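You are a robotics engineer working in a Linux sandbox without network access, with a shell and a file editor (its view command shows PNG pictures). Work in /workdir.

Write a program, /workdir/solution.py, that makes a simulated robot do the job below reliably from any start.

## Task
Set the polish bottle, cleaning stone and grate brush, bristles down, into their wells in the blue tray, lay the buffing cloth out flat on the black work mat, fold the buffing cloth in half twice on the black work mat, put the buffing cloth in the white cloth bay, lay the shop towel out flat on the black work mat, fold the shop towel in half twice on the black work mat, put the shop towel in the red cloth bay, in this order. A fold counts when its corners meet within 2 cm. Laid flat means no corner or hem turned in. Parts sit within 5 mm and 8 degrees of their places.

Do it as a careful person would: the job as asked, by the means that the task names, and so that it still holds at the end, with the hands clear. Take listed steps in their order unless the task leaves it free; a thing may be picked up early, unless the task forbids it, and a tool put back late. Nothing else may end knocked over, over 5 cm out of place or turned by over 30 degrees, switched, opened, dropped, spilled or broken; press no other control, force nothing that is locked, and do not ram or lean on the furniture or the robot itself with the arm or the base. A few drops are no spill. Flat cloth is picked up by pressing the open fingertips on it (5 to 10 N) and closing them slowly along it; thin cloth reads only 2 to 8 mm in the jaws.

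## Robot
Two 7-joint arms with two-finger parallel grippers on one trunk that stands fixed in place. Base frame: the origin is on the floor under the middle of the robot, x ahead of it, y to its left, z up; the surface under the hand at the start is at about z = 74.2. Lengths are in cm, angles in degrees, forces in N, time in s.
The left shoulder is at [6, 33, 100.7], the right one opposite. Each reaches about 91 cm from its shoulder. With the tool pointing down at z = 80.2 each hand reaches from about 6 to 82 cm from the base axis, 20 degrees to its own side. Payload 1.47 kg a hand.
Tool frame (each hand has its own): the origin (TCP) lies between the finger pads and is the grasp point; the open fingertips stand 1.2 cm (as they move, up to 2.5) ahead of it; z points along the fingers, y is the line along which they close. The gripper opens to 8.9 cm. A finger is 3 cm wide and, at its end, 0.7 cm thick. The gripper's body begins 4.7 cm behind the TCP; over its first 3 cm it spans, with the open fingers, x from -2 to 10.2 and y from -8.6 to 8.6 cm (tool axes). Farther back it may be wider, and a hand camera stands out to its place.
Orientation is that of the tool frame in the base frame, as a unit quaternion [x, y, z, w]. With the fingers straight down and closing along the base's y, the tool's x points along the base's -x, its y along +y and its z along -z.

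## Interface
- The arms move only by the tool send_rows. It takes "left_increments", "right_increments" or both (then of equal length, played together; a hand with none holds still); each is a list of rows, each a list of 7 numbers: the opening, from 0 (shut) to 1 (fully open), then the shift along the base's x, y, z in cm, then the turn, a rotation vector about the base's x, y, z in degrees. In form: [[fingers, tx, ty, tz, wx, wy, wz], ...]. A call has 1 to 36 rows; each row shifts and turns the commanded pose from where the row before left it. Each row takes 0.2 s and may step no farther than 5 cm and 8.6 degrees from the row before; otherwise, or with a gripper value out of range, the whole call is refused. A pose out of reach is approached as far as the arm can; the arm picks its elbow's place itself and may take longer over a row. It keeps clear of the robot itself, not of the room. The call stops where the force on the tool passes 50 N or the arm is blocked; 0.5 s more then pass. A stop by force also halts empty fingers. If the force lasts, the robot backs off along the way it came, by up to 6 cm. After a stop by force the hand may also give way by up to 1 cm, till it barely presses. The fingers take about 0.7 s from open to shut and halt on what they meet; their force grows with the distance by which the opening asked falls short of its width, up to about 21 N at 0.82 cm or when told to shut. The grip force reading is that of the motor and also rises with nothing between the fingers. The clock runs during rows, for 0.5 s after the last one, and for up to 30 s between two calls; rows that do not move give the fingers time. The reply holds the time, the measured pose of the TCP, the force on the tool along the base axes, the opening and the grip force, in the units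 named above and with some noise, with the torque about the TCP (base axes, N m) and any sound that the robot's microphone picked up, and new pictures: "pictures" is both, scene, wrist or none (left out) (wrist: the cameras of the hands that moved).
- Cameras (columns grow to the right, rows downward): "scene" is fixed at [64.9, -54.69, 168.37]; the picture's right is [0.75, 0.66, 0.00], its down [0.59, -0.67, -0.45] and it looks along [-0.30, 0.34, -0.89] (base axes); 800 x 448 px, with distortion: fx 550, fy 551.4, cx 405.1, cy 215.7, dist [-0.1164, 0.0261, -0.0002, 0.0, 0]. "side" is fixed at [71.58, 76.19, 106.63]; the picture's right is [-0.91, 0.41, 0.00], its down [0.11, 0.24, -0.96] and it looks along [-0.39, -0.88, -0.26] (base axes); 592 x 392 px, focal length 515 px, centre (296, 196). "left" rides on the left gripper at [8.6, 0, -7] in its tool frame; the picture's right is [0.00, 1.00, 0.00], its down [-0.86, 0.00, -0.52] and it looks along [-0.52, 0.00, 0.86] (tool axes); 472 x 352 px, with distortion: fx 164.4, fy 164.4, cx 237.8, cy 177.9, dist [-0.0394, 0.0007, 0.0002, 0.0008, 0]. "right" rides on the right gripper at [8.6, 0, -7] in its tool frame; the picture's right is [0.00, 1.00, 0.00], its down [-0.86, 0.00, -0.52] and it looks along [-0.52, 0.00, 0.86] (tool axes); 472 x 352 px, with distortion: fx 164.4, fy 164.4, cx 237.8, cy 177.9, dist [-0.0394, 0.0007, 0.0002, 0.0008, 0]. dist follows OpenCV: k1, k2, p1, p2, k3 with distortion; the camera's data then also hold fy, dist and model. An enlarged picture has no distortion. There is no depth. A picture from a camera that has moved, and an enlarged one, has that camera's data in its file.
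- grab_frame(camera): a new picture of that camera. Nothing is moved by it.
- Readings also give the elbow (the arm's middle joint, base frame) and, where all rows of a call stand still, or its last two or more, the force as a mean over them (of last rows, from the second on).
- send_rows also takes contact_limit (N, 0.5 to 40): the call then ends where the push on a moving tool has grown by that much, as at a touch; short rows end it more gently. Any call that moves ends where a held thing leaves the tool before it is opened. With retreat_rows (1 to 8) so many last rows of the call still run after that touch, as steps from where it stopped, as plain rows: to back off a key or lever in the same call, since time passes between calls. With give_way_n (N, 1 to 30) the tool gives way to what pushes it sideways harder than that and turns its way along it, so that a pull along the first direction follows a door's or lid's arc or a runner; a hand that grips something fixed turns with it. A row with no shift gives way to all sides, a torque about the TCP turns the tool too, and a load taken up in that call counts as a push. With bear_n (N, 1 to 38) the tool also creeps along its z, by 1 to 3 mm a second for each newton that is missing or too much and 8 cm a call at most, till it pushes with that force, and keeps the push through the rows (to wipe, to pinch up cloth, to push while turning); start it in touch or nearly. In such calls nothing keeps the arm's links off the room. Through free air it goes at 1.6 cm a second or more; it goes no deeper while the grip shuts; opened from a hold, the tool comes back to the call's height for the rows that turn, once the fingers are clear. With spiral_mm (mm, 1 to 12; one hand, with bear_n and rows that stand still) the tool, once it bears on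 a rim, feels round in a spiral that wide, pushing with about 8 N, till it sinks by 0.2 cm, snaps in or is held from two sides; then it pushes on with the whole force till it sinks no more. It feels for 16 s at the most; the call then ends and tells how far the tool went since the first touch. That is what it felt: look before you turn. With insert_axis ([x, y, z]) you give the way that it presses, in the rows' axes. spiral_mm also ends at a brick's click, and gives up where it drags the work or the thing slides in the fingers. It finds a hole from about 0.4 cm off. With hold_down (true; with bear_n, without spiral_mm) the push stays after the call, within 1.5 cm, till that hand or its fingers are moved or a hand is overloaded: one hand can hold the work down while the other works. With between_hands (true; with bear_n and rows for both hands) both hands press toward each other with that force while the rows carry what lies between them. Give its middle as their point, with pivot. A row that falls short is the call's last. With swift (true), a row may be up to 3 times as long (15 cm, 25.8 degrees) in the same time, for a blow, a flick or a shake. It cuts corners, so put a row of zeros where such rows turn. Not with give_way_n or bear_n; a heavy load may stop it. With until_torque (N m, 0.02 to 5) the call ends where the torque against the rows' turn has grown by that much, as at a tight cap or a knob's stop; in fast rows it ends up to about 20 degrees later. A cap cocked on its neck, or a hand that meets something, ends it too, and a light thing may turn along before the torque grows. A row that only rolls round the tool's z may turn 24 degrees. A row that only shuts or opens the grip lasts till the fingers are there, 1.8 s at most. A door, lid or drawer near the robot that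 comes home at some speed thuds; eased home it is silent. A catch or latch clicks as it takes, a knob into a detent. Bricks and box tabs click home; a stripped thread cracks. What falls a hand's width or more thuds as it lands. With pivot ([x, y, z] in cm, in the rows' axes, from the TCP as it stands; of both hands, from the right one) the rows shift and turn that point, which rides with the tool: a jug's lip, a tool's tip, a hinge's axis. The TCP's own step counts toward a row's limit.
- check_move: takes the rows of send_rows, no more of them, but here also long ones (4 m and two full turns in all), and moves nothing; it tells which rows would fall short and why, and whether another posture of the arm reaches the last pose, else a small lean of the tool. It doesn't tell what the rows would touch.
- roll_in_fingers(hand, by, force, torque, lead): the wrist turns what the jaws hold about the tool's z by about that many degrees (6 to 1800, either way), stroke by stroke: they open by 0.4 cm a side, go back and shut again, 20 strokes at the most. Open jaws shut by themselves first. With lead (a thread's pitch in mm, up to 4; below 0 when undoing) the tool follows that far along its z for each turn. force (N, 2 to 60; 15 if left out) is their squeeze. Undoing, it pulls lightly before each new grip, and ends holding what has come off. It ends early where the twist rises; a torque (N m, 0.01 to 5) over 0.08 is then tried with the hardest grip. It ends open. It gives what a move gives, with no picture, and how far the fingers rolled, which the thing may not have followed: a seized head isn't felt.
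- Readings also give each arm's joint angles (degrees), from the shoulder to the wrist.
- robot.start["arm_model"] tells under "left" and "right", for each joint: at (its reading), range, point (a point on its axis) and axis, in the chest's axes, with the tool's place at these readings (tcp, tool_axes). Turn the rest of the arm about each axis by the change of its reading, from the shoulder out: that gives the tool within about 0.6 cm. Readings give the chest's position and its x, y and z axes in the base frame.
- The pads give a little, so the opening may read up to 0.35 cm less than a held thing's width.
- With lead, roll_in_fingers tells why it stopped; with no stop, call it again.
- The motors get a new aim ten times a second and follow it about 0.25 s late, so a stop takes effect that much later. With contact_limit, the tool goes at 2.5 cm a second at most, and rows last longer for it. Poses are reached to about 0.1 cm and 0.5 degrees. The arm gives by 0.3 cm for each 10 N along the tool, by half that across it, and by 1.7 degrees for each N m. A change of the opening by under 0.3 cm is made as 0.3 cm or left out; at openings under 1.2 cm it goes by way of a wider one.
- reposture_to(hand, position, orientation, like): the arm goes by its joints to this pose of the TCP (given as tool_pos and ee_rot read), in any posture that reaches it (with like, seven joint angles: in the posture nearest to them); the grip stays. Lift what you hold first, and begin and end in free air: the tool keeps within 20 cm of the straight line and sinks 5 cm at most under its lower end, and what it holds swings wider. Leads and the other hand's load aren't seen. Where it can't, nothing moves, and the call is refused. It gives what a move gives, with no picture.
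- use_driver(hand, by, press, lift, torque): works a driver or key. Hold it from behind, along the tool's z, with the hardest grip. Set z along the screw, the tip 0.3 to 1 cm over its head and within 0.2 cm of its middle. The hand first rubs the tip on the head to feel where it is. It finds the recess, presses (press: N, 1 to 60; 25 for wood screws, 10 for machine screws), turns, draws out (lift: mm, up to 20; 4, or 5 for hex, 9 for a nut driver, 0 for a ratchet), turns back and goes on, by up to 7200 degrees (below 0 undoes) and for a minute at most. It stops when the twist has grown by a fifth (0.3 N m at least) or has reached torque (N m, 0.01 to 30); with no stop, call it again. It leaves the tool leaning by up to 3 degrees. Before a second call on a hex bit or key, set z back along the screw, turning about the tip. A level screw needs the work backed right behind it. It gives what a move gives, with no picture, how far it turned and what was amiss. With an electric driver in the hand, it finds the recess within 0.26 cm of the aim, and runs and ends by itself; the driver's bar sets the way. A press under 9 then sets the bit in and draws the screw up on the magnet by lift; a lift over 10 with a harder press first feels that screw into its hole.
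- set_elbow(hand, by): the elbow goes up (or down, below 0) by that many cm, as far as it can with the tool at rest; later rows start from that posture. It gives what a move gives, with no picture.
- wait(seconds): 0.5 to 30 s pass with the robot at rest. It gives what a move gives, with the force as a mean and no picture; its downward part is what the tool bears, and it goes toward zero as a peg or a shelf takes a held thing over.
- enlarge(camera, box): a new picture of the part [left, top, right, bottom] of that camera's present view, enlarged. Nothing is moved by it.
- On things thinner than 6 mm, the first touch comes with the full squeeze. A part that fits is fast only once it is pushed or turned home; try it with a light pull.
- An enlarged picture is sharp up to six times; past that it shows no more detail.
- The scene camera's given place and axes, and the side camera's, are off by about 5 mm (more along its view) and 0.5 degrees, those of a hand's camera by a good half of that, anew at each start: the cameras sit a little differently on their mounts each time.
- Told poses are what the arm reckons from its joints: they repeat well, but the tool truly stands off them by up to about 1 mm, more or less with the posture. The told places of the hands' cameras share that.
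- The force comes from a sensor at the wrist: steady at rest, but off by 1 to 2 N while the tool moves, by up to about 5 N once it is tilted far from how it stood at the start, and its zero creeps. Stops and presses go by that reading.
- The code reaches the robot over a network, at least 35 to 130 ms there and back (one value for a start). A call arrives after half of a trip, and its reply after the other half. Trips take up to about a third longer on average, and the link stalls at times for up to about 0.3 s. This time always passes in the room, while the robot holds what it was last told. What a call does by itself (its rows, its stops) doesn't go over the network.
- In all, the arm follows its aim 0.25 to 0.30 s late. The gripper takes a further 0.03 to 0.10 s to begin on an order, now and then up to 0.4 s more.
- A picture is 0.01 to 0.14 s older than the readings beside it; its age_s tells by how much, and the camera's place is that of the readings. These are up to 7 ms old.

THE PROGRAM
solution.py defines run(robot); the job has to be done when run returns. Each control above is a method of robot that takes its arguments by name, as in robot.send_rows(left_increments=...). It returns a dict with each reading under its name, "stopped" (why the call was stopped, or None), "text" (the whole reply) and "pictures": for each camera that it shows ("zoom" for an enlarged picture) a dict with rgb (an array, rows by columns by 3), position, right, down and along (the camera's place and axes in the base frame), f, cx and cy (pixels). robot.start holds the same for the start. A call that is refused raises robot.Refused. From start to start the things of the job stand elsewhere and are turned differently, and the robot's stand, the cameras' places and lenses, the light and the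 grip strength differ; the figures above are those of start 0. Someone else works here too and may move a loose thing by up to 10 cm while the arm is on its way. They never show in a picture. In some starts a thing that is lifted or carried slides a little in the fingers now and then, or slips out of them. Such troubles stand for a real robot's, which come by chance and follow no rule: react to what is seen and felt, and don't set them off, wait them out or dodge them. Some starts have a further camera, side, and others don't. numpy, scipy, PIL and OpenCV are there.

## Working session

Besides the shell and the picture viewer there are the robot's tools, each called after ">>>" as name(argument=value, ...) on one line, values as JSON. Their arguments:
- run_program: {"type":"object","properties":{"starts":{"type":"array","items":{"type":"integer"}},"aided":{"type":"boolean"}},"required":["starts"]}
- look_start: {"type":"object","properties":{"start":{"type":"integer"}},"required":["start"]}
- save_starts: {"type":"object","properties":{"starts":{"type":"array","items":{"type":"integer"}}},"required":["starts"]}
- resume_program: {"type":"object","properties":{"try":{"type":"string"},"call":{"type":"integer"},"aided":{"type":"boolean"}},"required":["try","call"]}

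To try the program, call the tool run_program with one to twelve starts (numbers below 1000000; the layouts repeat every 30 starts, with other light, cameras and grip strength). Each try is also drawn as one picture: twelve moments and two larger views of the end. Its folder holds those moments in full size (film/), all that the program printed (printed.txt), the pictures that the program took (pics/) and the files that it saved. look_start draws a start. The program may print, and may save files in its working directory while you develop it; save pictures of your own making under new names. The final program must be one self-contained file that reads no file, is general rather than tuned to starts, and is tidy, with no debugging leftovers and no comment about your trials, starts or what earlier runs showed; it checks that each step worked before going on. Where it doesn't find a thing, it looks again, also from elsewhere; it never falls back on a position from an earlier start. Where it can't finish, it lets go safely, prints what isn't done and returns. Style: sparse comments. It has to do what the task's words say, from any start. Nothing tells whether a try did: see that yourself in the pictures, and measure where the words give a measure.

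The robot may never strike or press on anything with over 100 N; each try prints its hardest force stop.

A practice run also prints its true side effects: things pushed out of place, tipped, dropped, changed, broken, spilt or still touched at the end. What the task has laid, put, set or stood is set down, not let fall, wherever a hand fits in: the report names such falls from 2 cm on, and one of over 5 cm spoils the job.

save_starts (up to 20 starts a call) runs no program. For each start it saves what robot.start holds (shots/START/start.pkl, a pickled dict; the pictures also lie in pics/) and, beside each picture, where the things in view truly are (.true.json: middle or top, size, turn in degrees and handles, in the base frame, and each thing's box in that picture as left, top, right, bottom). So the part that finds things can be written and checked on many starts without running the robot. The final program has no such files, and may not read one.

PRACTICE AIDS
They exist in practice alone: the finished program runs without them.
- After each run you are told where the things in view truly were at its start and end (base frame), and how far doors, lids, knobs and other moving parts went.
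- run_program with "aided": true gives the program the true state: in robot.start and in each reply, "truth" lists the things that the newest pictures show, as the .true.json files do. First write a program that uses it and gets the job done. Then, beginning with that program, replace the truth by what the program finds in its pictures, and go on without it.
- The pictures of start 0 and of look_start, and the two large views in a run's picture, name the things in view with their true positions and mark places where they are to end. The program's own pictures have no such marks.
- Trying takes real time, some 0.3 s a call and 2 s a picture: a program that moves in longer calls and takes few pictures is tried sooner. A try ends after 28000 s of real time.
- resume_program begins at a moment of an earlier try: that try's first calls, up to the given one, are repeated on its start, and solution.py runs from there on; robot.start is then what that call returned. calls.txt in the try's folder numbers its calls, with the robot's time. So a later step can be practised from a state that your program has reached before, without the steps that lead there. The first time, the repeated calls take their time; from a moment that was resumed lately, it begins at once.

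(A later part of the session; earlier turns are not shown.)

```bash
cd /workdir; sed -n 250,275p src/p6_cloth.py; echo ------; diff dev/p6_098.py src/p6_cloth.py; cat dev/mv.sh dev/ms.sh; ls dev
```

```text
        self.flat = sheet
        self.crimp(sheet)
        self.pinch(self.aim(sheet, self.far_grips))
        self.check_pinch(HANDS)
        self.move({h: [dict(by=vec(-sheet.outs[1] * 1.5, 3))] for h in HANDS}, step=2)
        half = self.tighten(1.5)
        out = sheet.outs[3]
        goal = sheet.corners[[NEAR_LEFT, NEAR_RIGHT]].mean(0) - out * .3 - leftward(out) * TUNE['delta']
        self.last_seen = goal - out * CLOTH / 4
        self.carry_hem(half, [(vec(goal - out * s, z), bearing(-out) + 1.4, lean) for s, z, lean in FLIP], step=2)
        self.smooth_off(out, {h: (3.5, .15) for h in HANDS})

    def true_up(self, sheet):
        """Draws the upper layer onto the lower corners if it misses them: by its hem where it falls short, else near the crease."""
        corners = {h: (self.lower_corner(sheet, k), sheet.ways_out(k)) for h, k in (('right', NEAR_RIGHT), ('left', NEAR_LEFT))}
        views, strokes, shifts, worst = self.close_ups(corners), {}, {}, 0
        for h, (corner, ways) in corners.items():
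            top = (raised_corners(self.cloth, views[h], corner, ways[::-1]) + [corner])[0]
            miss = top - corner
            SEEN(self, 'hem', h, ways @ miss)
            spot = top - vec(9.5 if miss @ ways[0] > 0 else 3.5, 3.5) @ ways
            strokes[h], shifts[h] = ([(spot, 1), (spot, .3)], 90 + 180 * SIDE[h]), -.8 * miss + (0, .2)
            worst = max(worst, norm(miss))
        if not 1.5 < worst < 6:
            return False
        self.fly({h: (vec(way[0][0], 84), yaw) for h, (way, yaw) in strokes.items()}, 86)
------
11c11,14
< TUNE = dict(pre=0, along=6.5, drift=0)
---
> SCOOP_FROM_HEM = 4.6
> # A packet's layers, from the top: how far their corners follow a stroke, and how high they stand.
> FOLLOW, RISE = np.array([[.75], [.5], [.25], [0]]), vec(1.4, 1.1, .3, 0)
> TUNE = dict(delta=0, under=0, twist=0, left=3.4, flip=1)
17c20
<     def __init__(self, edge, out, yaw, layers=1, bite=LONG_BITE - .1):
---
>     def __init__(self, edge, out, yaw, layers=1, bite=BITE - .1):
44c47
<         self.last_seen = self.flat = self.weaves = None
---
>         self.cloth = self.last_seen = self.flat = None
49c52,53
<         return vec(np.clip(47, x - 1, x + 1.6), y + 1)
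---
>         spot = vec(np.clip(47, x - 1, x + 1.6), y + 1)
>         return spot + (-.6, .8) if spare_reach('left', vec(spot - (0, CLOTH / 2), MAT)) < 3 else spot
51c55
<     def see(self, cloth, views, around):
---
>     def see(self, views, around):
54c58
<         return find_sheet(cloth, views, Grid(low, high, .15), MAT + .1)
---
>         return find_sheet(self.cloth, views, Grid(low, high, .15), MAT + .1)
69c73
<     def inspect(self, cloth):
---
>     def inspect(self):
76c80
<                 sheet = self.see(cloth, views, around)
---
>                 sheet = self.see(views, around)
82c86
<         raise Trouble(f'the {cloth.name} is not to be found')
---
>         raise Trouble(f'the {self.cloth.name} is not to be found')
99,107d102
<     def learn(self, cloth, sheet):
<         """Notes the flat cloth's outline, and its weave by the three corners that will come to lie on top."""
<         self.weaves = {}
<         for corners in ({'right': FAR_RIGHT, 'left': FAR_LEFT}, {'right': NEAR_RIGHT}):
<             views = self.close_ups({h: (sheet.corners[k], sheet.ways_out(k)) for h, k in corners.items()})
<             for h, k in corners.items():
<                 self.weaves[k] = Weave(cloth, views[h], sheet.corners[k], sheet.ways_out(k))
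<         self.flat = sheet
< 
112,115c107
<     def top_corner(self, cloth, k, view, guess, ways):
<         return self.weaves[k].find(view, guess, ways, MAT + .6)
< 
<     def aim(self, cloth, sheet, grips_on, play=1.5):
---
>     def aim(self, sheet, grips_on, play=1.5):
121c113
<         closer = self.see(cloth, sheet.views + [self.look(h) for h in grips], sheet.centre)
---
>         closer = self.see(sheet.views + [self.look(h) for h in grips], sheet.centre)
198c190
<         """Draws the far hem toward the right hand's reach with a left fingertip, which must not cross the mat's edge."""
---
>         """Draws the far hem toward the right hand's reach with a left fingertip on a corner; it must not cross the mat's edge."""
201,202c193,197
<         spot = sheet.edge(sheet.corners[[NEAR_LEFT, NEAR_RIGHT]].mean(0), sheet.outs[3]) - sheet.outs[3] * 1.1
<         shift = vec(max(max(29, x - 20) - spot[0], -need / .6 - CLOTH + sheet.sides[0]), min(y + 19 - sheet.rim[:, 1].min(), 0))
---
>         left_lags = bearing(sheet.outs[1]) < -12 and sheet.tips[NEAR_LEFT][0] > max(34, x - 15)
>         k, side = (NEAR_LEFT, 2) if left_lags else (NEAR_RIGHT, 0)
>         spot = sheet.tips[k] - vec(1.1, 1.7) @ sheet.ways_out(k)
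>         nearest = max(29, x - (20 if spot[1] > y + 18.3 else 16))
>         shift = vec(max(nearest - spot[0], sheet.sides[side] - CLOTH - min(need / .6, 10)), min(y + 19 - sheet.rim[:, 1].min(), 0))
209c204
<         self.last_seen = sheet.centre + shift * .8
---
>         self.last_seen = sheet.centre + shift / 2
211c206
<     def spread(self, cloth, sheet):
---
>     def spread(self, sheet):
213c208
<         self.pinch(self.aim(cloth, sheet, self.far_grips))
---
>         self.pinch(self.aim(sheet, self.far_grips))
233,236c228,231
<     def crimp(self, cloth, sheet):
<         """Leaves a slight bend by the near right corner, so that this layer will later rise in the pinch with the one above."""
<         grip = self.corner_grip(sheet, 0, 0, 0)
<         wide, narrow = (grip.pose(width, 0, LONG_BITE, .1, 1) for width in (2.8, 1.2))
---
>     def crimp(self, sheet):
>         """Leaves a slight ridge by the near right corner, so that this layer will later rise in the pinch with the one above."""
>         grip, bite = self.corner_grip(sheet, 0, 0, 0), self.cloth.bite
>         over, wide, narrow = (grip.pose(width, 0, bite, height, 1) for width, height in ((bite - .6, .8), (bite - .6, .1), (bite * .35, .1)))
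238,244c233,235
<         if cloth.bite == SHORT_BITE:
<             self.pinch({'right': Grip(grip.edge, grip.out, grip.yaw, 1, SHORT_BITE)})
<             HOOK(self, 'curl')
<         else:
<             self.go('right', grip.pose(2.8, 0, LONG_BITE, .8, 1), dict(wide, rows=3))
<             self.go('right', dict(rows=3), dict(by=(narrow['to'] - wide['to']) * (1, 1, 0), width=1.2, rows=5), bear_n=6, may_empty=True)
<         self.go('right', dict(by=vec(grip.out * .4, 1.5), width=1.8, rows=2), dict(z=84, lean=(0, 0)), may_empty=True)
---
>         self.go('right', over, dict(wide, rows=3))
>         self.go('right', dict(rows=3), dict(by=(narrow['to'] - wide['to']) * (1, 1, 0), width=narrow['width'], rows=5), bear_n=6, may_empty=True)
>         self.go('right', dict(by=vec(grip.out * .4, 1.5), width=1.8, rows=2), dict(z=84), may_empty=True)
257c248
<     def first_fold(self, cloth, sheet):
---
>     def first_fold(self, sheet):
259,261c250,252
<         self.learn(cloth, sheet)
<         self.crimp(cloth, sheet)
<         self.pinch(self.aim(cloth, sheet, self.far_grips))
---
>         self.flat = sheet
>         self.crimp(sheet)
>         self.pinch(self.aim(sheet, self.far_grips))
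266c257
<         goal = sheet.corners[[NEAR_LEFT, NEAR_RIGHT]].mean(0) - out * .3
---
>         goal = sheet.corners[[NEAR_LEFT, NEAR_RIGHT]].mean(0) - out * .3 - leftward(out) * TUNE['delta']
271c262
<     def true_up(self, cloth, sheet):
---
>     def true_up(self, sheet):
273,275c264,265
<         pairs = {'right': (FAR_RIGHT, NEAR_RIGHT), 'left': (FAR_LEFT, NEAR_LEFT)}
<         corners = {h: (self.lower_corner(sheet, lower), sheet.ways_out(lower)) for h, (_, lower) in pairs.items()}
<         views, strokes, shifts = self.close_ups(corners), {}, {}
---
>         corners = {h: (self.lower_corner(sheet, k), sheet.ways_out(k)) for h, k in (('right', NEAR_RIGHT), ('left', NEAR_LEFT))}
>         views, strokes, shifts, worst = self.close_ups(corners), {}, {}, 0
277,279c267
<             top = self.top_corner(cloth, pairs[h][0], views[h], corner, ways)
<             if top is None:
<                 return False
---
>             top = (raised_corners(self.cloth, views[h], corner, ways[::-1]) + [corner])[0]
280a269
>             SEEN(self, 'hem', h, ways @ miss)
282,283c271,273
<             strokes[h], shifts[h] = ([(spot, 1), (spot, .3)], 90 + 180 * SIDE[h]), -miss - unit(miss) * min(norm(miss) / 2, .3)
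<         if max(map(norm, shifts.values())) < 1.55:
---
>             strokes[h], shifts[h] = ([(spot, 1), (spot, .3)], 90 + 180 * SIDE[h]), -.8 * miss + (0, .2)
>             worst = max(worst, norm(miss))
>         if not 1.5 < worst < 6:
289c279
<     def second_fold(self, cloth, sheet):
---
>     def second_fold(self, sheet):
292,293c282,284
<         out, far, bite = sheet.outs[0], leftward(sheet.outs[0]), cloth.bite
<         self.pinch(self.aim(cloth, sheet, lambda s: {'right': Grip(s.edge(start + far * INSET, out), out, bearing(far), 2, bite)}))
---
>         out, far = sheet.outs[0], leftward(sheet.outs[0])
>         bites, leans = {'left': max(TUNE['left'], self.cloth.bite), 'right': self.cloth.bite}, {'left': -14, 'right': 12}
>         self.pinch(self.aim(sheet, lambda s: {'right': Grip(s.edge(start + far * INSET, out), out, bearing(far), 2, bites['right'])}))
296c287
<         if not .18 < self.opening('right') < .75 or self.shows(cloth, [start + far * a - out * b for a in (.8, 1.4, 2, 2.6) for b in (.3, .7, 1.1, 1.5)]):
---
>         if not .25 < self.opening('right') < .8:
300c291
<         self.pinch(self.aim(cloth, sheet, lambda s: {'left': Grip(s.edge(place, out), out, bearing(far) + 180, 2, LONG_BITE)}, 4))
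---
>         self.pinch(self.aim(sheet, lambda s: {'left': Grip(s.edge(place, out), out, bearing(far) + 180, 2, bites['left'])}, 4))
303,304c294,299
<         leans, short = {'left': -14, 'right': 12}, {'left': 0, 'right': LONG_BITE - bite}
<         self.move({h: [dict(by=vec(-out + far * (.6 if h == 'left' else .1), 3), lean=far * leans[h])] for h in HANDS}, step=2)
---
>         apart = (self.place('left') - self.place('right'))[:2] @ far + .5
>         share = np.clip((spare_reach('left', self.place('left')) - 2) / 5, 0, 1)
>         self.move({'left': [dict(by=vec(-out + far * .6 * share, 3), lean=far * leans['left'] * share)],
>                    'right': [dict(by=vec(-out + far * .1 * share, 3), lean=far * (15 - 3 * share))]}, step=2)
>         if self.shows([start + far * a - out * b for a in (.8, 1.4, 2, 2.6) for b in (.3, .7, 1.1, 1.5)]):
>             raise Trouble('a layer has stayed on the mat')
308,309c303,304
<             line = goal + across * (inset + .4 - short['right'] * .5 + (self.place(h) - self.place('right'))[:2] @ far)
<             paths[h] = [dict(to=vec(line - ahead * (s + short[h] * (s - CLOTH / 2) / 18), z), yaw=bearing(across) + 180 * (h == 'left'),
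---
>             line, short = goal + across * (inset + .4 + apart * (h == 'left')), BITE - bites[h]
>             paths[h] = [dict(to=vec(line - ahead * (s + short * (s - CLOTH / 2) / 12), z), yaw=bearing(across) + 180 * (h == 'left'),
314c309
<         self.smooth_off(ahead, {'left': (3.9, 1.2), 'right': (bite + .5, .45)})
---
>         self.smooth_off(ahead, {'left': (bites['left'] + .5, 1.2), 'right': (bites['right'] + .5, .45)})
316,321c311,314
<         if bite == LONG_BITE:
<             self.park('left')
<             HOOK(self, 'untouched')
<             low = MAT + finger_reach(0) + .8
<             self.go('right', *[dict(to=vec(goal + across * INSET - ahead * s, low + up), width=0, rows=rows)
<                                for s, up, rows in ((6, 4, 1), (6, .2, 3), (5, 0, 2), (1.5, 0, 6), (.8, .8, 2), (.8, 4, 1))], may_empty=True)
---
>         self.park('left')
>         low = MAT + finger_reach(0) + .8
>         self.go('right', *[dict(to=vec(goal + across * INSET - ahead * s, low + up), width=0, rows=rows)
>                            for s, up, rows in ((6, 4, 1), (6, .2, 3), (5, 0, 2), (1.5, 0, 6), (.8, .8, 2), (.8, 4, 1))], may_empty=True)
323c316
<     def shows(self, cloth, spots):
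---
>     def shows(self, spots):
327,328c320,321
<         share = colour(cloth.tint, view.sample(uv[None]))[0] * seen
<         log('RESULT   behind', share.sum(), seen.sum())
---
>         share = colour(self.cloth.tint, view.sample(uv[None]))[0] * seen
>         SEEN(self, 'behind', share.sum(), seen.sum())
334,336c327,329
<             self.go('right', dict(grip.under(depth, width), rows=6), dict(rows=1),
<                     *[grip.under(*stage) for stage in np.linspace((depth, width), (depth + .3, 1.3), 9)], dict(rows=1), may_empty=True)
<             self.go('right', dict(grip.under(depth + .3, .4), width=0), may_empty=True)
---
>             stages = [*np.linspace((depth - TUNE['under'] / 3, width), (depth + .2 - TUNE['under'] / 3, 2.6), 5), *np.linspace((depth + .2 - TUNE['under'] / 3, 2.6), (depth + .3 + TUNE['under'] / 3, 1.3), 5)]
>             self.go('right', dict(grip.under(*stages[0]), rows=6), dict(rows=1), *[grip.under(*stage) for stage in stages], dict(rows=1), may_empty=True)
>             self.go('right', dict(grip.under(depth + .3 + TUNE['under'] * 2 / 3, .4), width=0), may_empty=True)
344,349c337,341
<     def put_away(self, cloth, sheet):
<         """Lifts the packet by its last crease, and draws it in over the bay's outer wall so that it lies down in one piece."""
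<         self.park('left')
<         out, side = sheet.outs[0], np.sign(cloth.bay[0])
<         place = sheet.corners[NEAR_LEFT] + leftward(out) * TUNE['along'] + out * 13
<         grip = self.aim(cloth, sheet, lambda s: {'right': Grip(s.edge(place, out), out, bearing(out) - 90 * side)})['right']
---
>     def lift_packet(self, sheet):
>         """Takes the packet by its last crease while the left hand holds it still, and lifts it till it hangs free."""
>         out = sheet.outs[0]
>         place = sheet.corners[NEAR_LEFT] + leftward(out) * SCOOP_FROM_HEM + out * 13
>         grip = self.aim(sheet, lambda s: {'right': Grip(s.edge(place, out), out, bearing(out) - 90 * TUNE['flip'] * np.sign(self.cloth.bay[0]))})['right']
351,354c343,345
<         pin = sheet.edge(place, -out) + out * (3.9 + TUNE['pre'])
<         self.fly({'left': (vec(pin - out * 5, 86), bearing(out) + 360)}, 88)
<         self.press({'left': ([(pin, 1.2), (pin, .3)], bearing(out) + 360)}, {'left': -out * TUNE['pre']}, 4, out * 12, hold_down=True)
<         HOOK(self, 'pinned')
---
>         pin, yaw = sheet.edge(place, -out) + out * 3.9, bearing(out) + 360
>         self.fly({'left': (vec(pin - out * 5, 86), yaw)}, 88)
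>         self.press({'left': ([(pin, 1.2), (pin, .3)], yaw)}, None, 4, out * 12, hold_down=True)
362a354,359
> 
>     def put_away(self, sheet):
>         """Draws the packet in over the bay's outer wall, so that it lies down in one piece."""
>         self.refit_tray()
>         self.lift_packet(sheet)
>         side, yaw = np.sign(self.cloth.bay[0]), bearing(self.tray.axes[:, 0]) - 270
364,365c361,362
<         bay = self.in_tray(cloth.bay)[:2] + hem * (6.5 - TUNE['along'])
<         self.go('right', dict(to=vec(max(bay[0], 40), bay[1], 104), yaw=bearing(self.tray.axes[:, 0]) - 270), step=3)
---
>         bay = self.in_tray(self.cloth.bay)[:2] + TUNE['flip'] * hem * (6.5 - SCOOP_FROM_HEM)
>         self.go('right', dict(to=vec(max(bay[0], 40), bay[1], 104), yaw=yaw), step=3)
370c367
<         self.go('right', *[dict(to=vec(bay + outward * s + hem * TUNE['drift'] * np.clip((-s - 3) / 7, -1, 1), z), lean=tilt * lean) for s, z, lean in SLIDE_IN], step=1.5)
---
>         self.go('right', *[dict(to=vec(bay + outward * s, z), yaw=yaw + TUNE['twist'] * ramp(s, -6.2, 2), lean=tilt * lean) for s, z, lean in SLIDE_IN], step=1.5)
374,388c371,407
<     def square_up(self, cloth, corner, ways):
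<         """Draws the packet's top layer onto this corner of the bottom one; tells whether it had to."""
<         top = self.top_corner(cloth, NEAR_RIGHT, self.close_ups({'right': (corner, ways)})['right'], corner, ways)
<         if top is None:
<             return False
<         miss = top - corner + vec(.3, .35) @ ways
<         if norm(miss) < .7:
<             return False
<         shift = -miss * 1.1 - unit(miss) * .3
<         spot = top - np.where(ways @ shift < -.4, 5.5, 2.6) @ ways
<         yaw = wrist_yaw('right', spot, bearing(ways[0]), 180, -270)
<         self.fly({'right': (vec(max(spot[0], 30), spot[1], 90), yaw)}, 90)
<         self.press_drag({'right': ([(spot, 1.2), (spot, .3)], yaw)}, {'right': shift}, 4, (-15 * (spot[0] < 32), 0))
<         self.go('right', dict(to=vec(max(spot[0], 32), spot[1], 90), lean=(0, 0)))
<         return True
---
>     def square_up(self, bottom, ways, room, enough):
>         """Strokes the packet's upper layers onto its bottom corner, and returns how far apart the four corners then lie."""
>         strokes, lead = Grid((-3, -3), (5.1, 4.1), .2).xy.reshape(-1, 2), vec(0, 1)
>         for attempt in range(4):
>             view = self.close_ups({'right': (bottom, ways)})['right']
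>             ends = sorted((ways @ (end - bottom) for end in raised_corners(self.cloth, view, bottom, ways)), key=lambda end: end[1])
>             if not ends:
>                 return np.inf
>             top = ends[0]
>             lead = np.clip(ends[1] - top, (-1, 0), (.7, 3)) if len(ends) > 1 else lead
>             corners = np.array([top, top + lead, (top + lead) / 2, (0, 0)])
>             shift = min(strokes, key=lambda s: widest_gap(np.c_[corners + FOLLOW * s, RISE]) + .04 * norm(s))
>             gap = widest_gap(np.c_[corners, RISE])
>             SEEN(self, 'corners', np.array(ends), bottom, ways, gap, shift)
>             spot = bottom + (top - np.where(shift < -.4, 5.5, 2.6)) @ ways
>             if gap < enough or gap > 5.5 or norm(shift) < .4 or attempt == 3 or min(room(spot), room(spot + shift @ ways)) < 2:
>                 return widest_gap(corners)
>             yaw = wrist_yaw('right', spot, bearing(ways[0]), 180, -270)
>             self.fly({'right': (vec(max(spot[0], 30), spot[1], 90), yaw)}, 90)
>             self.press_drag({'right': ([(spot, 1.2), (spot, .3)], yaw)}, {'right': (shift + .15 * unit(shift)) @ ways}, 4, (-15 * (spot[0] < 32), 0))
>             self.go('right', dict(to=vec(max(spot[0], 32), spot[1], 90), lean=(0, 0)))
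>             STEP(self, 'square', None)
> 
>     def room_on_mat(self, points):
>         return room_within(points, self.mat, 2 * MAT_RIM[0])
> 
>     def room_in_bay(self, points):
>         return room_within(points, Pose(self.in_tray(self.cloth.bay), self.tray.axes), BAY_SIZE)
> 
>     def settle(self, sheet):
>         """Squares the packet up in its bay, where its bottom layer stands out at the hems."""
>         if self.room_in_bay(sheet.rim) < -1.5:
>             return np.inf
>         ways = self.tray.axes[:2, 1::-1].T * np.sign(self.cloth.bay[0])
>         corner = sheet.corners[(sheet.corners @ ways.sum(0)).argmax()]
>         close = find_sheet(self.cloth, self.close_ups({'right': (corner, ways)}).values(), Grid(corner - 7, corner + 7, .05), MAT + .2) or sheet
>         return self.square_up(close.rim[(close.rim @ (vec(1, .35) @ ways)).argmax()], ways, self.room_in_bay, 1.7)
391c410
<         """Lowers whatever cloth the hands hold onto the mat, and lifts them clear."""
---
>         """Lowers whatever cloth the hands hold onto the mat and lets it go."""
393,415c412,439
<         try:
<             if holding and min(self.place(h)[2] for h in holding) > 81:
<                 shift = self.work_spot() - np.mean([self.place(h)[:2] for h in holding], 0)
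<                 if norm(shift) > 20:
<                     self.move({h: [dict(z=104, lean=(0, 0)), dict(by=vec(shift - (6, 0), 0))] for h in holding}, step=3)
<                     shift = vec(12, 0)
<                 self.move({h: [dict(by=vec(shift * .8, 0), z=78.5)] for h in holding}, step=2)
<                 self.last_seen = self.work_spot()
<             low = [h for h in HANDS if self.place(h)[2] < 82]
<             if low:
<                 self.slip_off(low)
<         except Trouble as trouble:
<             print(f'While letting go: {trouble}')
<             self.back_off()
< 
<     def overhang(self, sheet, pose, size):
<         return (np.abs((sheet.rim - pose.place[:2]) @ pose.axes[:2, :2]) - size / 2).max()
< 
<     def lay_flat_or_fold(self, cloth, sheet, tries):
<         on_mat = self.overhang(sheet, self.mat, 2 * MAT_RIM[0]) < .5 and self.shortfall(sheet) < 0
<         if on_mat and sheet.measures(CLOTH, CLOTH, .75) and sheet.area > 712:
<             STEP(self, cloth, 'flat', sheet)
<             self.first_fold(cloth, sheet)
---
>         if holding and min(self.place(h)[2] for h in holding) > 81:
>             shift = self.work_spot() - np.mean([self.place(h)[:2] for h in holding], 0)
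>             if norm(shift) > 20:
>                 self.move({h: [dict(z=104, lean=(0, 0)), dict(by=vec(shift - (6, 0), 0))] for h in holding}, step=3)
>                 shift = vec(12, 0)
>             self.move({h: [dict(by=vec(shift * .8, 0), z=78.5)] for h in holding}, step=2)
>             self.last_seen = self.work_spot()
>         elif holding:
>             self.move({h: [dict(z=min(self.place(h)[2], 77.8))] for h in holding}, step=2, may_empty=True)
> 
>     def withdraw(self):
>         """Opens the hands a little and takes them up and apart, the left one first."""
>         def rise(hand):
>             here = self.place(hand)
>             inward = unit(SHOULDER[hand] - here[:2]) * np.clip(4 - spare_reach(hand, here), 0, 4)
>             self.go(hand, dict(width=max(self.width[hand], 1.8), rows=2), dict(by=-2 * self.axes(hand)[:, 2] + vec(inward, 0), rows=2),
>                     dict(z=max(here[2], 84)), may_empty=True)
>         for step in (self.lay_down, lambda: rise('left'), lambda: self.park('left'), lambda: rise('right')):
>             try:
>                 step()
>             except Trouble as trouble:
>                 print(f'While letting go: {trouble}')
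> 
>     def lay_flat_or_fold(self, sheet, tries):
>         on_mat = self.room_on_mat(sheet.rim) > -.5 and self.shortfall(sheet) < 0
>         if on_mat and sheet.measures(CLOTH, CLOTH, .75) and sheet.area > 712 and tries['iron'] >= tries['spread']:
>             STEP(self, 'flat', sheet)
>             self.first_fold(sheet)
424c448
<             self.spread(cloth, sheet)
---
>             self.spread(sheet)
427,430c451,455
<         """Takes the cloth from wherever it lies into its bay; each step is chosen by the outline that the last one left."""
<         self.last_seen, self.flat = self.mat.place[:2] + cloth.bay * (1.4, 0) + (3, 36), None
<         bay, tries = Pose(self.in_tray(cloth.bay), self.tray.axes), Counter()
<         for _ in range(24):
---
>         """Takes the cloth into its bay, each step chosen by the outline that the last one left; returns the gap of its corners."""
>         self.cloth, self.flat, tries = cloth, None, Counter()
>         self.last_seen = self.mat.place[:2] + cloth.bay * (1.4, 0) + (3, 36)
>         while tries['step'] < 24 and tries['trouble'] < 6:
>             tries['step'] += 1
432,443c457,463
<                 sheet = self.inspect(cloth)
<                 if norm(sheet.centre - bay.place[:2]) < 8:
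<                     STEP(self, cloth, 'bay', sheet)
<                     ways = self.tray.axes[:2, 1::-1].T * np.sign(cloth.bay[0])
<                     corner = sheet.corners[(sheet.corners @ ways.sum(0)).argmax()]
<                     for _ in range(3):
<                         if not self.square_up(cloth, corner, ways):
<                             break
<                         STEP(self, cloth, 'square', None)
<                     return
<                 elif self.flat and sheet.area < 290:
<                     STEP(self, cloth, 'fold2', sheet)
---
>                 sheet = self.inspect()
>                 if self.room_in_bay(sheet.centre) > 0:
>                     STEP(self, 'bay', sheet)
>                     tries['trouble'] += 3
>                     return self.settle(sheet)
>                 if self.flat and sheet.area < 300:
>                     STEP(self, 'fold2', sheet)
445,446c465,466
<                     self.close_ups({'right': (self.lower_corner(sheet, NEAR_LEFT), sheet.ways_out(NEAR_LEFT))})
<                     self.put_away(cloth, sheet)
---
>                     self.square_up(self.lower_corner(sheet, NEAR_LEFT), sheet.ways_out(NEAR_LEFT), self.room_on_mat, 1.85)
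>                     self.put_away(sheet)
448c468
<                     STEP(self, cloth, 'fold1', sheet)
---
>                     STEP(self, 'fold1', sheet)
450,451c470,471
<                     if tries['true up'] > 4 or not self.true_up(cloth, sheet):
<                         self.second_fold(cloth, sheet)
---
>                     if tries['true up'] > 4 or not self.true_up(sheet):
>                         self.second_fold(sheet)
453c473
<                     self.lay_flat_or_fold(cloth, sheet, tries)
---
>                     self.lay_flat_or_fold(sheet, tries)
457,459c477
<                 self.lay_down()
<                 if tries['trouble'] > 5:
<                     break
---
>                 self.withdraw()
# usage: mv.sh "starts" 'python settings' -> dev build whose variants go by the order of the starts
cd /workdir; python3 - $1 > /tmp/V.py <<'G'
import sys, pickle
out = []
for i, n in enumerate(sys.argv[1:]):
    s = pickle.load(open(f'/workdir/shots/{n}/start.pkl', 'rb')); out.append((i, list(s['right_tool_pos']) + list(s['left_tool_pos'])))
print('POSES =', out)
G
echo "$2" >> /tmp/V.py; sh dev/mk.sh ${3:-dev/r8.py} /tmp/V.py
# usage: ms.sh "runs" body.py 'settings' -> solution.py that resumes with the state whose hands stand where the robot's do
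cd /workdir; python3 dev/states.py $1 > /tmp/S.py
cat >> /tmp/S.py <<'F'
class Flat: pass
def run(robot):
    at = vec(robot.start['left_tool_pos'], robot.start['right_tool_pos']); S = min(STATES, key=lambda s: norm(vec(s['at']) - at))
    b = restore(robot, S); log('RESTORED', S['stage'], norm(vec(S['at']) - at)); b.flat = Flat(); b.flat.corners = np.array(S['flat'] or [])
    b.cloth = CLOTHS[S['cloth']]; WATCH[0] = b.cloth.name; log('pack (' + b.cloth.name); log('RESULT variant', TUNE)
    if S['seen']: b.last_seen = np.mean(S['seen'], 0)
    try: body(b)
    except Exception: print(traceback.format_exc()[-100:]); log(traceback.format_exc())
F
echo "$3" > /tmp/T.py
sh dev/mk.sh dev/r8.py /tmp/S.py $2 /tmp/T.py
a1.py
a2.py
c0.py
cl.py
cr.py
cu.py
cu2.py
dbg.py
e1.py
e10.py
e11.py
e12.py
e13.py
e14.py
e15.py
e16.py
e17.py
e18.py
e19.py
e2.py
e20.py
e21.py
e22.py
e23.py
e24.py
e25.py
e26.py
e27.py
e28.py
e29.py
e3.py
e4.py
e5.py
e6.py
e7.py
e8.py
e9.py
ey.py
geo.py
last.sh
le.py
le2.py
lg.sh
lib0.py
lib1.py
mk.sh
mock.py
mont.py
ms.sh
mt.py
mv.sh
ov.py
p5_097.py
p6_092.py
p6_096.py
p6_097.py
p6_098.py
p6_099.py
p6_hang.py
p6_old.py
pin.sh
pk.py
pv.py
q.sh
r1.py
r2.py
r2.sh
r3.py
r4.py
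r5.py
r6.py
r7.py
r8.py
res.sh
rf.py
rr.sh
rs.sh
show.sh
sl.sh
states.py
summ.py
summ2.py
sv.py
t1.py
t2.py
t3.py
t4.py
t5.py
t6.py
t7.py
tb.py
thing.py
tw.py
vt.py
wv.py
wv2.py
x1.py
x2.py
x3.py
x4.py
x5.py
x6.py
x7.py
x8.py
x9.py
y1.py
y2.py
y3.py
y4.py
y5.py
y6.py
y7.py
y8.py
y9.py
z1.py
z2.py
z3.py
z4.py
zm.sh
zs.sh
zz.sh
```

```bash
cd /workdir; cat src/p2_things.py; sed -n 1,140p src/p4_parts.py
```

```text
class Part:
    """A part's own frame lies in its middle, x along its length, z up when it stands as it should."""

    def __init__(self, name, size, well, model, tint, grip_height):
        self.name, self.size, self.well, self.model = name, vec(size), vec(well), model
        self.tint, self.grip_height = tint, grip_height

    def resting(self, xy, angle, lie, floor=MAT):
        axes = turn(0, 0, angle) @ turn(LIES[lie])
        return Pose(vec(xy, floor + np.abs(axes[2]) @ self.size / 2), axes)


LIES = {'upright': (0, 0, 0), 'side': (90, 0, 0), 'end': (0, 90, 0), 'back': (180, 0, 0)}
BOTTLE = Part('polish bottle', (3.8, 3.8, 11.9), (-12.78, 9.58), Model([
    layers((circle(1.15), 4.25), (circle(1.15), 5.95)),
    layers((circle(1.75), -5.95), (circle(1.9), -5.7), (circle(1.9), 2.7), (circle(1.7), 3.5), (circle(1.1), 4.2))]), 'blue', 7.6)
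STONE = Part('cleaning stone', (7.1, 3.1, 4.2), (-4.08, 9.58), Model(faces=box_faces(7.05, 3.05, 4.2)), 'grey', 4.2)
BRUSH = Part('grate brush', (14.1, 2.9, 3.8), (9.42, 9.58), Model([
    layers((rectangle(14.1, 2.2), -.3), (rectangle(14.1, 2.9), .1), (rectangle(14.1, 2.9), 1.5), (rectangle(14.1, 2.2), 1.9))]), 'tan', 4.2)
PARTS = (BOTTLE, STONE, BRUSH)
WELL_RIMS = [circle(1.97, BOTTLE.well, 24), rectangle(7.27, 3.3, STONE.well), rectangle(14.3, 3.1, BRUSH.well)]
WELLS = Model(rings=[layers((rim, 0)) for rim in WELL_RIMS])
TRAY_RIM = rectangle(36.4, 25.2)
TRAY_HULL = layers((TRAY_RIM, TABLE - STRIP), (TRAY_RIM, 0), (rectangle(36.4, 18.8, (0, -3.2)), TRAY_TOP - STRIP))
MAT_RIM = rectangle(36, 33.6)
WORK_MAT = Model(rings=[layers((MAT_RIM, 0))], spacing=1)
WHITE_BAY, RED_BAY, BAY_SIZE = vec(-9, -3.2), vec(9, -3.2), vec(17.6, 18)


def figures(part):
    """For each way a part can lie: its height above the floor, edges and colours as seen from above, and the turns to try."""
    half, whole = np.arange(0, 180, 7.5), np.arange(0, 360, 7.5)
    if part is BOTTLE:
        cap = rectangle(1.3, 1.6, (5.1, 0))
        return {'upright': (11.9, [circle(1.15, sides=6)], [(circle(.8), 'blue')], [0]),
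                'end': (2.2, [rectangle(9.6, 3.9, (-1.15, 0))], [(cap, 'blue'), (rectangle(1, 1.6, (3.1, 0)), 'white')], whole)}
    if part is STONE:
        return {lie: (z, [rectangle(a, b)], [(rectangle(a - 1.4, b - 1.4), 'grey')], half)
                for lie, (a, b, z) in {'upright': (7.1, 3.1, 4.2), 'side': (7.1, 4.2, 3.1), 'end': (4.2, 3.1, 7.1)}.items()}
    block = rectangle(14.1, 2.2, (0, -.8))
    return {'upright': (3.6, [rectangle(14.1, 2.9)], [(rectangle(13, 2), 'tan')], half),
            'side': (2.6, [block], [(rectangle(13, 1.4, (0, -.8)), 'tan')], whole),
            'back': (2, [rectangle(14.1, 2.9)], [(rectangle(13, 2.9), 'tan')], half),
            'end': (14.1, [rectangle(2.2, 2.9, (.8, 0))], [(rectangle(1.6, 2.2, (.8, 0)), 'tan')], whole)}


# ---------------------------------------------------------------- the tray and the parts

NUDGES = .15 * np.array([(0, 0), (1, 0), (-1, 0), (0, 1), (0, -1), (2, 0), (-2, 0), (1, 1), (-1, -1), (1, -1), (-1, 1), (0, 2), (0, -2)])


class Bench(Body):
    def __init__(self, robot):
        super().__init__(robot)
        self.tray = self.mat = None
        self.seated, self.loose = [], {}

    def in_tray(self, xy, z=STRIP):
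        return vec(self.tray.apply(vec(xy, 0))[:2], z)

    def park(self, hand):
        place = vec(42, 38, 98) if hand == 'left' else vec(58, self.tray.place[1] + 3, 94)
        self.fly({hand: (place, SIDE[hand] * 180)})

    def survey(self):
        """Finds the tray and the mat, and from the tray's wells the true place of the right hand's camera."""
        here = self.place('right')
        self.move({'left': [dict(to=vec(42, 38, 100), width=FULL_WIDTH)],
                   'right': [dict(to=vec(max(here[0], 46), max(here[1], -20), 102), width=FULL_WIDTH)]})
        for hand in HANDS:
            self.raise_elbow(hand)
        for spot in (None, (48, -16), (56, -12), (44, -22)):
            views = self.overview(spot, (-90,), 102) if spot else [self.look('right')]
            guesses = self.tray_guesses(views)
            if guesses and self.calibrate_right(guesses[0], views):
                break
        else:
            raise Trouble('the tray is not clearly seen')
        around = self.in_tray((0, 31))[:2]
        for yaw in (-90, -230, -150):
            views = self.overview(around, (yaw,))
            xy, angle, _ = search(views, Grid(around - 36, around + 36, .4), MAT, [MAT_RIM], [], np.arange(-9, 10, 3), 1)[0]
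            self.mat, met = fit(views, WORK_MAT, Pose(vec(xy, MAT), turn(0, 0, angle)), reaches=(1.5, .7, .3))
            if met > .35:
                self.loose = {part: self.candidates(part, views)[0][1] for part in PARTS}
                return views
        raise Trouble('the mat is not clearly seen')

    def calibrate_right(self, guess, views):
        self.tray, mount, fits = guess, self.mounts['right'], []
        for yaw in sorted((-255, -180, -90), key=lambda a: abs(a - self.yaw('right'))):
            self.fly({'right': (self.in_tray((3, 9.5), 96) if yaw == -180 else self.in_tray((2, 11), 92), yaw)})
            views = views + [self.look('right')]
        for guess in self.tray_guesses(views):
            for shift in (0, 1.2, -1.2):
                mount.offset = np.zeros(6)
                fits.append((*fit(views, WELLS, guess.moved(vec(shift, np.zeros(5))), reaches=(.9, .6, .4, .25, .15), mount=mount), mount.offset))
        self.tray, met, offset = max(fits, key=lambda f: f[1], default=(guess, 0, 0))
        mount.offset = offset if met > .65 else np.zeros(6)
        return met > .65

    def tray_guesses(self, views):
        """Likely poses of the tray, sought round its red bay."""
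        grid = Grid((10, -75), (95, 10), .25)
        red = np.any([seen & (colour('red', rgb) > .5) for rgb, seen in (view.plan(grid, MAT) for view in views)], axis=0)
        count, _, stats, centres = cv2.connectedComponentsWithStats(np.uint8(red))
        if count < 2 or stats[1:, 4].max() * grid.cell ** 2 < 50:
            return []
        around = grid.low + centres[1 + stats[1:, 4].argmax()][::-1] * grid.cell - RED_BAY
        patches = [(rectangle(34, 5.5, (0, 9.6)), 'blue'), (rectangle(15, 15, RED_BAY), 'red')]
        found = search(views, Grid(around - 30, around + 30, .25), STRIP + .2, [TRAY_RIM], patches, np.arange(-21, 22, 3))
        return [Pose(vec(xy, STRIP), turn(0, 0, angle)) for xy, angle, _ in found]

    def overview(self, centre, yaws, height=103):
        views = []
        for yaw in yaws:
            self.fly({'right': (vec(max(centre[0] + 4, 47), centre[1], height), yaw)})
            views.append(self.look('right'))
        return views

    def refit_tray(self, busy=None):
        """Follows the tray, which may have been shifted, by its outline and by the wells that are surely empty."""
        model = Model([TRAY_HULL], [ring for ring, part in zip(WELLS.rings, PARTS) if part not in self.seated + [busy]], spacing=.5)
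        self.make_way('right')
        for rise in (0, 5):
            views = []
            for xy, z, yaw in (((4, 6), 96, -90), ((4, 11), 94, -180)):
                self.fly({'right': (self.in_tray(vec(xy) + rise, z + rise), yaw)})
                views.append(self.look('right'))
            fits = [fit(views, model, pose, reaches=(1, .6, .4, .25, .15)) for pose in [self.tray] + self.tray_guesses(views)]
            tray, met = max(fits, key=lambda f: f[1])
            if met > .5:
                self.tray = tray if np.abs(tray.apply(TRAY_HULL) - self.tray.apply(TRAY_HULL)).max() > .2 else self.tray
                return views
        raise Trouble('the tray is not clearly seen')

    def candidates(self, part, views):
        """Ways the part may be lying, the likeliest first."""
        grid, found = Grid(self.mat.place[:2] - (26, 46), self.mat.place[:2] + (36, 34), .25), []
        for lie, (z, rings, patches, angles) in figures(part).items():
            for xy, angle, score in search(views, grid, MAT + z, rings, patches, angles):
                pose, met = fit(views, part.model, part.resting(xy, angle, lie))
                found.append((met * score * (1 if lie == 'upright' else .9), pose, lie))
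        return sorted(found, key=lambda f: -f[0])

    def grip_yaw(self, hand, part, pose, lie):
        """The yaw for a grip across the part from above that best clears the bottle in its well."""
        if part is BOTTLE and lie == 'upright':
            return wrist_yaw(hand, pose.place, 180)
        length = max(pose.axes.T * part.size[:, None], key=lambda a: norm(a[:2]))
        options = {wrist_yaw(hand, pose.place, bearing(length) + a) for a in (0, 180)}

        def cost(yaw):
            x, y, _ = (self.in_tray(BOTTLE.well) - pose.place) @ tool_axes(yaw)
            gap = max(-x - 4, x - 11.5, abs(y) - 7.5) if BOTTLE in self.seated else 9
            return abs(yaw - SIDE[hand] * 180) + 200 * max(4 - gap, 0)
        return min(options, key=cost)

    def hand_for(self, place):
        spare = {h: spare_reach(h, place) for h in HANDS}
        return 'left' if spare['right'] < min(.5, spare['left'] - 2) else 'right'

    def approach(self, part, pose, lie):
        """Hovers over the supposed part, at last closely, and returns the hand and the pose seen from there, or None."""
        hand = self.hand_for(pose.place)
        self.make_way(hand)
        top, views = 2 * pose.place[2] - MAT, []
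        for height in (max(top + 6, 91), top + 5):
            self.fly({hand: (vec(pose.place[:2], height), self.grip_yaw(hand, part, pose, lie))}, min(height, 91))
            views.append(self.look(hand))
            if self.tray_gap(pose.place) < 1:
                pose, met = fit(views, part.model, pose, vec(3, 3, 2, 8, 8, 30), (1.2, .7, .4, .25, .15), floor=STRIP + .3)
            else:
                pose, met = fit(views[-1:], part.model, pose)
            if met < .55:
                return None
            if top + 5 > 90:
                break
        return hand, pose

    def make_way(self, hand):
        other = HANDS[hand == 'left']
        if SIDE[other] * (self.place(other)[1] - (34 if other == 'left' else self.tray.place[1] + 6)) < 0:
            self.park(other)
        if hand == 'left':
            self.calibrate_left()
```

```bash
cd /workdir; cat dev/a2.py dev/a1.py dev/r8.py dev/mk.sh dev/dbg.py; ls runs 2>/dev/null | tail -5; ls
```

```text
def body(b):
    self = b
    sheet = b.inspect(); STEP(b, 'fold2', sheet); b.park('left')
    self.lift_packet(sheet)
    side, yaw = np.sign(self.cloth.bay[0]), bearing(self.tray.axes[:, 0]) - 270
    outward, hem = self.tray.axes[:2, :2].T * side
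    hem = hem * TUNE['flip']; mid = self.in_tray(self.cloth.bay)[:2]
    bay = mid + hem * (6.5 - SCOOP_FROM_HEM)
    self.go('right', dict(to=vec(max(bay[0], 40), bay[1], 104), yaw=yaw), step=3)
    self.raise_elbow('right', 8)
    b.last_seen = bay; log('RESULT over at', CALLS[0]); log('STATE2', CALLS[0])
    def note(tag='', pic=False):
        tr(b); c = true(b.cloth); p = b.place('right') + b.axes('right')[:, 2] * 2.5
        f = lambda q: f'({(q[:2] - mid) @ outward:.1f},{(q[:2] - mid) @ hem:.1f},{q[2] - 74.4:.1f})'
        log('RESULT', tag, 'tip', f(p), *[f(c[k]) for k in (0, 3, 2, 1)])
        if pic: peek(b, vec(mid, 78), 14, 'scene')
    tilt = side * toward(np.clip(bearing(bay - SHOULDER['right']), -4, 4))
    note('over')
    for n, (s, z, lean, *a) in enumerate(WAY):
        self.go('right', dict(to=vec(bay + outward * s + hem * sum(a), z), yaw=yaw, lean=tilt * lean), step=1.5); note(n, n in PICS)
    self.go('right', dict(by=vec(-outward * .4, .3), width=2.4, rows=2), dict(by=vec(-outward, 2), rows=3), dict(by=3 * UP), dict(z=92, lean=(0, 0)), may_empty=True)
    note('end', True); STEP(b, 'bay', None)
def body(b):
    sheet = b.inspect(); STEP(b, 'fold2', sheet); b.park('left')
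    b.put_away(sheet); sheet = b.inspect(); STEP(b, 'bay', sheet)
    c = true(b.cloth)[:, :2].mean(0); b.close_ups({'right': (c, np.array([[0., 0], [0, 0]]))}); peek(b, vec(sheet.centre, 75), 12, 'scene')
trace(Folder, 'crimp', 'true_up', 'square_up', 'withdraw', 'iron', 'scoop', 'settle', 'lift_packet')
STAGE = ['']
J = lambda a: str(np.round(a, 1).tolist()).replace(' ', '')
def line4(cloth):
    c = true(cloth); D = np.linalg.norm(c[:, None] - c, axis=-1); H = np.linalg.norm((c[:, None] - c)[..., :2], axis=-1)
    return f'c0 {J(c[0])} rel {J(c[1:] - c[0])} max {D.max():.1f} xy {H.max():.1f}'
def SEEN(b, what, *a):
    c = true(b.cloth)[:, :2]
    if what == 'corners':
        ends, bottom, ways, gap, shift = a
        log('RESULT   corners', f'gap {gap:.1f} shift {J(shift)} err c0 {J(ways @ (bottom - c[0]))}', *[f'c{k + 1} {J(e - ways @ (c[k + 1] - bottom))}' for k, e in enumerate(ends)])
    else: log('RESULT  ', what, *[x if isinstance(x, str) else J(x) for x in a])
def HOOK(b, what, *a):
    if what == 'close': log('CLOSE2', b.cloth.tint, STAGE[0], a[0], CALLS[0], a[1].round(2).tolist(), a[2].round(3).tolist()); return
    if what in ('scooped', 'over'):
        tr(b); log('RESULT', b.cloth.tint, what, '#%d' % CALLS[0], line4(b.cloth))
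        if what == 'over' and PEEK: peek(b, b.place('right') - 8 * UP, 16, 'scene')
        return
    if what == 'right': zoom(b, 'right', (170, 130, 302, 230))
    log('RESULT   hook', what, 'op', b.opening('right'), b.opening('left'), 'gf', b.now['right_gripper_force'])
def STEP(b, what, s):
    cloth = b.cloth; STAGE[0] = what
    if s is None: tr(b)
    c = true(cloth); D = np.linalg.norm(c[:, None] - c, axis=-1)
    if what in ('fold2', 'bay', 'square'): line = line4(cloth)
    elif what == 'fold1': line = f'{J(c[2] - c[1])} {J(c[3] - c[0])} max {max(D[1, 2], D[0, 3]):.1f}'
    else: line = f"open {TRUTH[cloth.name]['lies_open']} top {TRUTH[cloth.name]['top_z']} {J(c)}"
    log('RESULT', cloth.tint, what, '#%d' % CALLS[0], line)
    if s: log('RESULT   seen', f'area {s.area:.0f} sides {s.sides.round(1)} gaps {s.gaps.round(1)} corners {J(s.corners)}'); state(b)
PEEK = False
def run(robot):
    b = Folder(Spy(robot)); BENCH[0] = b; MOST[0] = 7
    v = min(POSES, key=lambda p: norm(vec(p[1]) - vec(robot.start['right_tool_pos'], robot.start['left_tool_pos'])))[0]; TUNE.update(VARIANTS[v % len(VARIANTS)]); log('RESULT variant', VARIANTS[v % len(VARIANTS)])
    try:
        views = b.survey()
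        for part in PARTS: b.stow(part, views)
        b.park('right'); b.calibrate_left(); state(b)
        for cloth in CLOTHS: b.pack(cloth)
        b.back_off()
    except Exception: print(traceback.format_exc()[-100:]); log(traceback.format_exc())
cd /workdir; cat src/p[0-8]*.py dev/dbg.py "$@" > solution.py; python3 -m py_compile solution.py; rm -rf __pycache__
import pickle, time, traceback
np.set_printoptions(precision=2, suppress=True, linewidth=200)
_print = print
LOG = open('log.txt', 'w', buffering=1)
TRUTH = {}
CALLS = [0]
def log(*a): _print(*a, file=LOG)
SAID = []
def print(*a):
    log('PRINT', *a); SAID.append(1)
    if len(SAID) < 4: _print(*[str(x)[:110] for x in a])
    if len(SAID) > MOST[0]: raise SystemExit
MOST = [6]
def short(x):
    if isinstance(x, Pose): return f'<{x.place} {bearing(x.axes[:, 0]):.0f}>'
    if isinstance(x, (list, tuple)): return '(' + ' '.join(short(v) for v in x[:5]) + ')'
    if isinstance(x, dict): return '{' + ' '.join(f'{k}:{short(v)}' for k, v in x.items()) + '}'
    if isinstance(x, float): return f'{x:.2f}'
    if isinstance(x, np.ndarray): return str(x).replace('\n', '') if x.size < 13 else f'arr{x.shape}'
    if isinstance(x, Sheet): return f'[area {x.area:.0f} corners {x.corners.round(1).tolist()} sides {x.sides} gaps {x.gaps}]'
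    if isinstance(x, Grip): return f'[{x.edge} yaw {x.yaw:.0f}]'
    if callable(x): return ''
    if hasattr(x, 'name'): return x.name
    if isinstance(x, (View, Model, Grid, Mount)) or hasattr(x, 'robot'): return ''
    return str(x)
class Spy:
    def __init__(s, robot): s._r = robot; s.start = robot.start; s.Refused = robot.Refused; s.last = robot.start; s.note(robot.start)
    def note(s, r):
        if 'left_tool_pos' in r: s.last = r
        for t in r.get('truth') or []: TRUTH[t['name']] = t
    def __getattr__(s, name):
        def f(**k):
            CALLS[0] += 1; r = getattr(s._r, name)(**k); s.note(r)
            if name in ('send_rows', 'set_elbow', 'reposture_to'):
                hs = [h for h in HANDS if h + '_increments' in k or k.get('hand') == h]
                odd = [l[:200] for l in r['text'].split('\n') if any(w in l for w in ('out of reach', 'leant', 'sound', 'heard', 'spiral', 'felt'))]
                log(f'   #{CALLS[0]} t{r["time_s"]}', name[:4], {a: b for a, b in k.items() if 'incr' not in a} or '', *[f'{h[0]} {vec(r[h + "_tool_pos"])} F{r[h + "_ft_force"]} op {r[h + "_opening"]} gf {r[h + "_gripper_force"]} ey {r[h + "_elbow"][1]:.0f} j7 {r[h + "_joint angles"][6]:.0f} J{np.round(r[h + "_joint angles"][:5]).astype(int).tolist()}' for h in hs], (r['stopped'] or '')[15:75], *odd)
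            elif name == 'check_move': log(f'   #{CALLS[0]} check', r['text'][:200].replace('\n', ' '))
            elif name in ('grab_frame', 'enlarge'):
                p = list(r['pictures'].values())[0]; cam = k['camera']
                pickle.dump(dict(p, truth=r.get('truth'), hand=cam, offset=BENCH[0].mounts[cam].offset if cam in HANDS else None, white=BENCH[0].mounts[cam].white if cam in HANDS else None, pose={a: b for a, b in s.last.items() if a not in ('pictures', 'truth', 'arm_model')}), open(f'v{CALLS[0]:03d}.pkl', 'wb'))
                log(f'   #{CALLS[0]} {"look" if name == "grab_frame" else "zoom"} {cam}')
                for t in r.get('truth') or []:
                    if 'own_corners' in t and t['name'] == WATCH[0]:
                        c = np.array(t['own_corners']); D = lambda *p: vec([np.linalg.norm(c[i] - c[j]) for i, j in p]).round(1)
                        line = f"      true {str(c.round(1).tolist()).replace(' ', '')} d {D((0, 1), (1, 2), (2, 3), (3, 0), (0, 2), (1, 3))} open {t['lies_open']} top {t['top_z']}"
                        if line != getattr(s, 'line', 0): log(line)
                        s.line = line
                    elif t['name'] == WATCH[0]: log('      true', t['centre'], 'yaw', t['yaw'], 'tilt', t['tilt'])
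            return r
        return f
BENCH = [None]; WATCH = [None]
def traced(owner, name):
    g = getattr(owner, name) if owner else globals()[name]
    def f(*a, **k):
        if owner:
            BENCH[0] = a[0]
            for x in a[1:2]:
                if hasattr(x, 'name'): WATCH[0] = x.name
            log(name, short(a[1:]))
        out = g(*a, **k)
        if out is not None: log(' ->', name, short(out))
        return out
    setattr(owner, name, f) if owner else globals().__setitem__(name, f)
def trace(owner, *names):
    for n in names:
        if owner is None or hasattr(owner, n): traced(owner, n)
trace(Bench, 'survey', 'calibrate_right', 'candidates', 'approach', 'locate', 'insert', 'is_seated', 'back_off', 'stow', 'rearrange', 'shift', 'refit_tray', 'free_spot', 'calibrate_left')
trace(None, 'fit')
trace(Folder, 'inspect', 'aim', 'pinch', 'tighten', 'fetch', 'spread', 'first_fold', 'second_fold', 'put_away', 'smooth', 'lay_out', 'pack', 'unfold', 'adjust', 'drop_cloth')
def state(b): log('STATE', CALLS[0], repr(dict(tray=(b.tray.place.tolist(), bearing(b.tray.axes[:, 0])), mat=(b.mat.place.tolist(), bearing(b.mat.axes[:, 0])), mounts={h: (m.offset.tolist(), m.white.tolist()) for h, m in b.mounts.items()})))
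def restore(robot, S):
    b = Folder(Spy(robot)); BENCH[0] = b; b.seated = list(PARTS)
    b.tray, b.mat = (Pose(S[k][0], turn(0, 0, S[k][1])) for k in ('tray', 'mat'))
    for h, (o, w) in S['mounts'].items(): b.mounts[h].offset, b.mounts[h].white = vec(o), np.float32(w)
    b.last_seen = b.work_spot(); state(b); return b
def zoom(b, h, box=(100, 60, 372, 260)): b.robot.enlarge(camera=h, box=list(box))
CAMS = {}
def peek(b, X, rad=9, cam='side'):
    if cam not in CAMS: CAMS[cam] = b.robot.grab_frame(camera=cam)['pictures'][cam]
    p = CAMS[cam]; H, W = p['rgb'].shape[:2]
    d = vec(X) - p['position']; z = d @ p['along']; u = p['cx'] + p['f'] * (d @ p['right']) / z; v = p['cy'] + p['f'] * (d @ p['down']) / z; w = p['f'] * rad / z
    b.robot.enlarge(camera=cam, box=[int(max(0, u - w)), int(max(0, v - w * .6)), int(min(W, u + w)), int(min(H, v + w * .6))])
def true(cloth): return np.array(TRUTH[cloth.name]['own_corners'])
def tr(b, tag='', h='right'): log('TAG', tag); b.robot.grab_frame(camera=h)
def pats(b, ways, layers, hover=2.5):
    touch = MAT + finger_reach(0) + .1 * layers - .05
    b.move({h: [dict(z=max(b.place(h)[2], 82), width=0), dict(to=vec(w[0][0][0], 82), yaw=w[0][1], lean=(0, 0))] for h, w in ways.items()})
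    b.move({h: [s for pts, yaw in w for s in [dict(to=vec(pts[0], touch + hover), yaw=yaw, rows=2)] + [dict(to=vec(p, touch + (.35 if k < len(pts) - 1 else 0)), rows=4) for k, p in enumerate(pts)] + [dict(rows=2), dict(z=touch + hover, rows=2)]] + [dict(z=84)] for h, w in ways.items()}, may_empty=True)
def tag(b, cloth, what):
    c = true(cloth); t = TRUTH[cloth.name]; D = lambda *p: vec([np.linalg.norm(c[i] - c[j]) for i, j in p]).round(1)
    log('RESULT', cloth.tint, what, '#%d' % CALLS[0], 'open', t['lies_open'], 'top', t['top_z'], str(c.round(1).tolist()).replace(' ', ''), D((0, 1), (1, 2), (2, 3), (3, 0), (0, 2), (1, 3)))
def rel(b, cloth, what, axis=None):
    tr(b); c = true(cloth); d = c[1:] - c[0]; P = np.linalg.norm(c[:, None] - c, axis=-1).max(); H = np.linalg.norm((c[:, None] - c)[..., :2], axis=-1).max()
    log('RESULT', cloth.tint, what, '#%d' % CALLS[0], 'hand', b.place('right').round(1), 'op', b.opening('right'), 'c0', c[0].round(1), 'rel', str(d.round(1).tolist()).replace(' ', ''), f'max {P:.1f} xy {H:.1f}')
def HOOK(b, what): pass
099_start3
099_start6
099_start9
100_start18
101_start18
dev
pics
runs
shots
solution.py
src
start0
view
```

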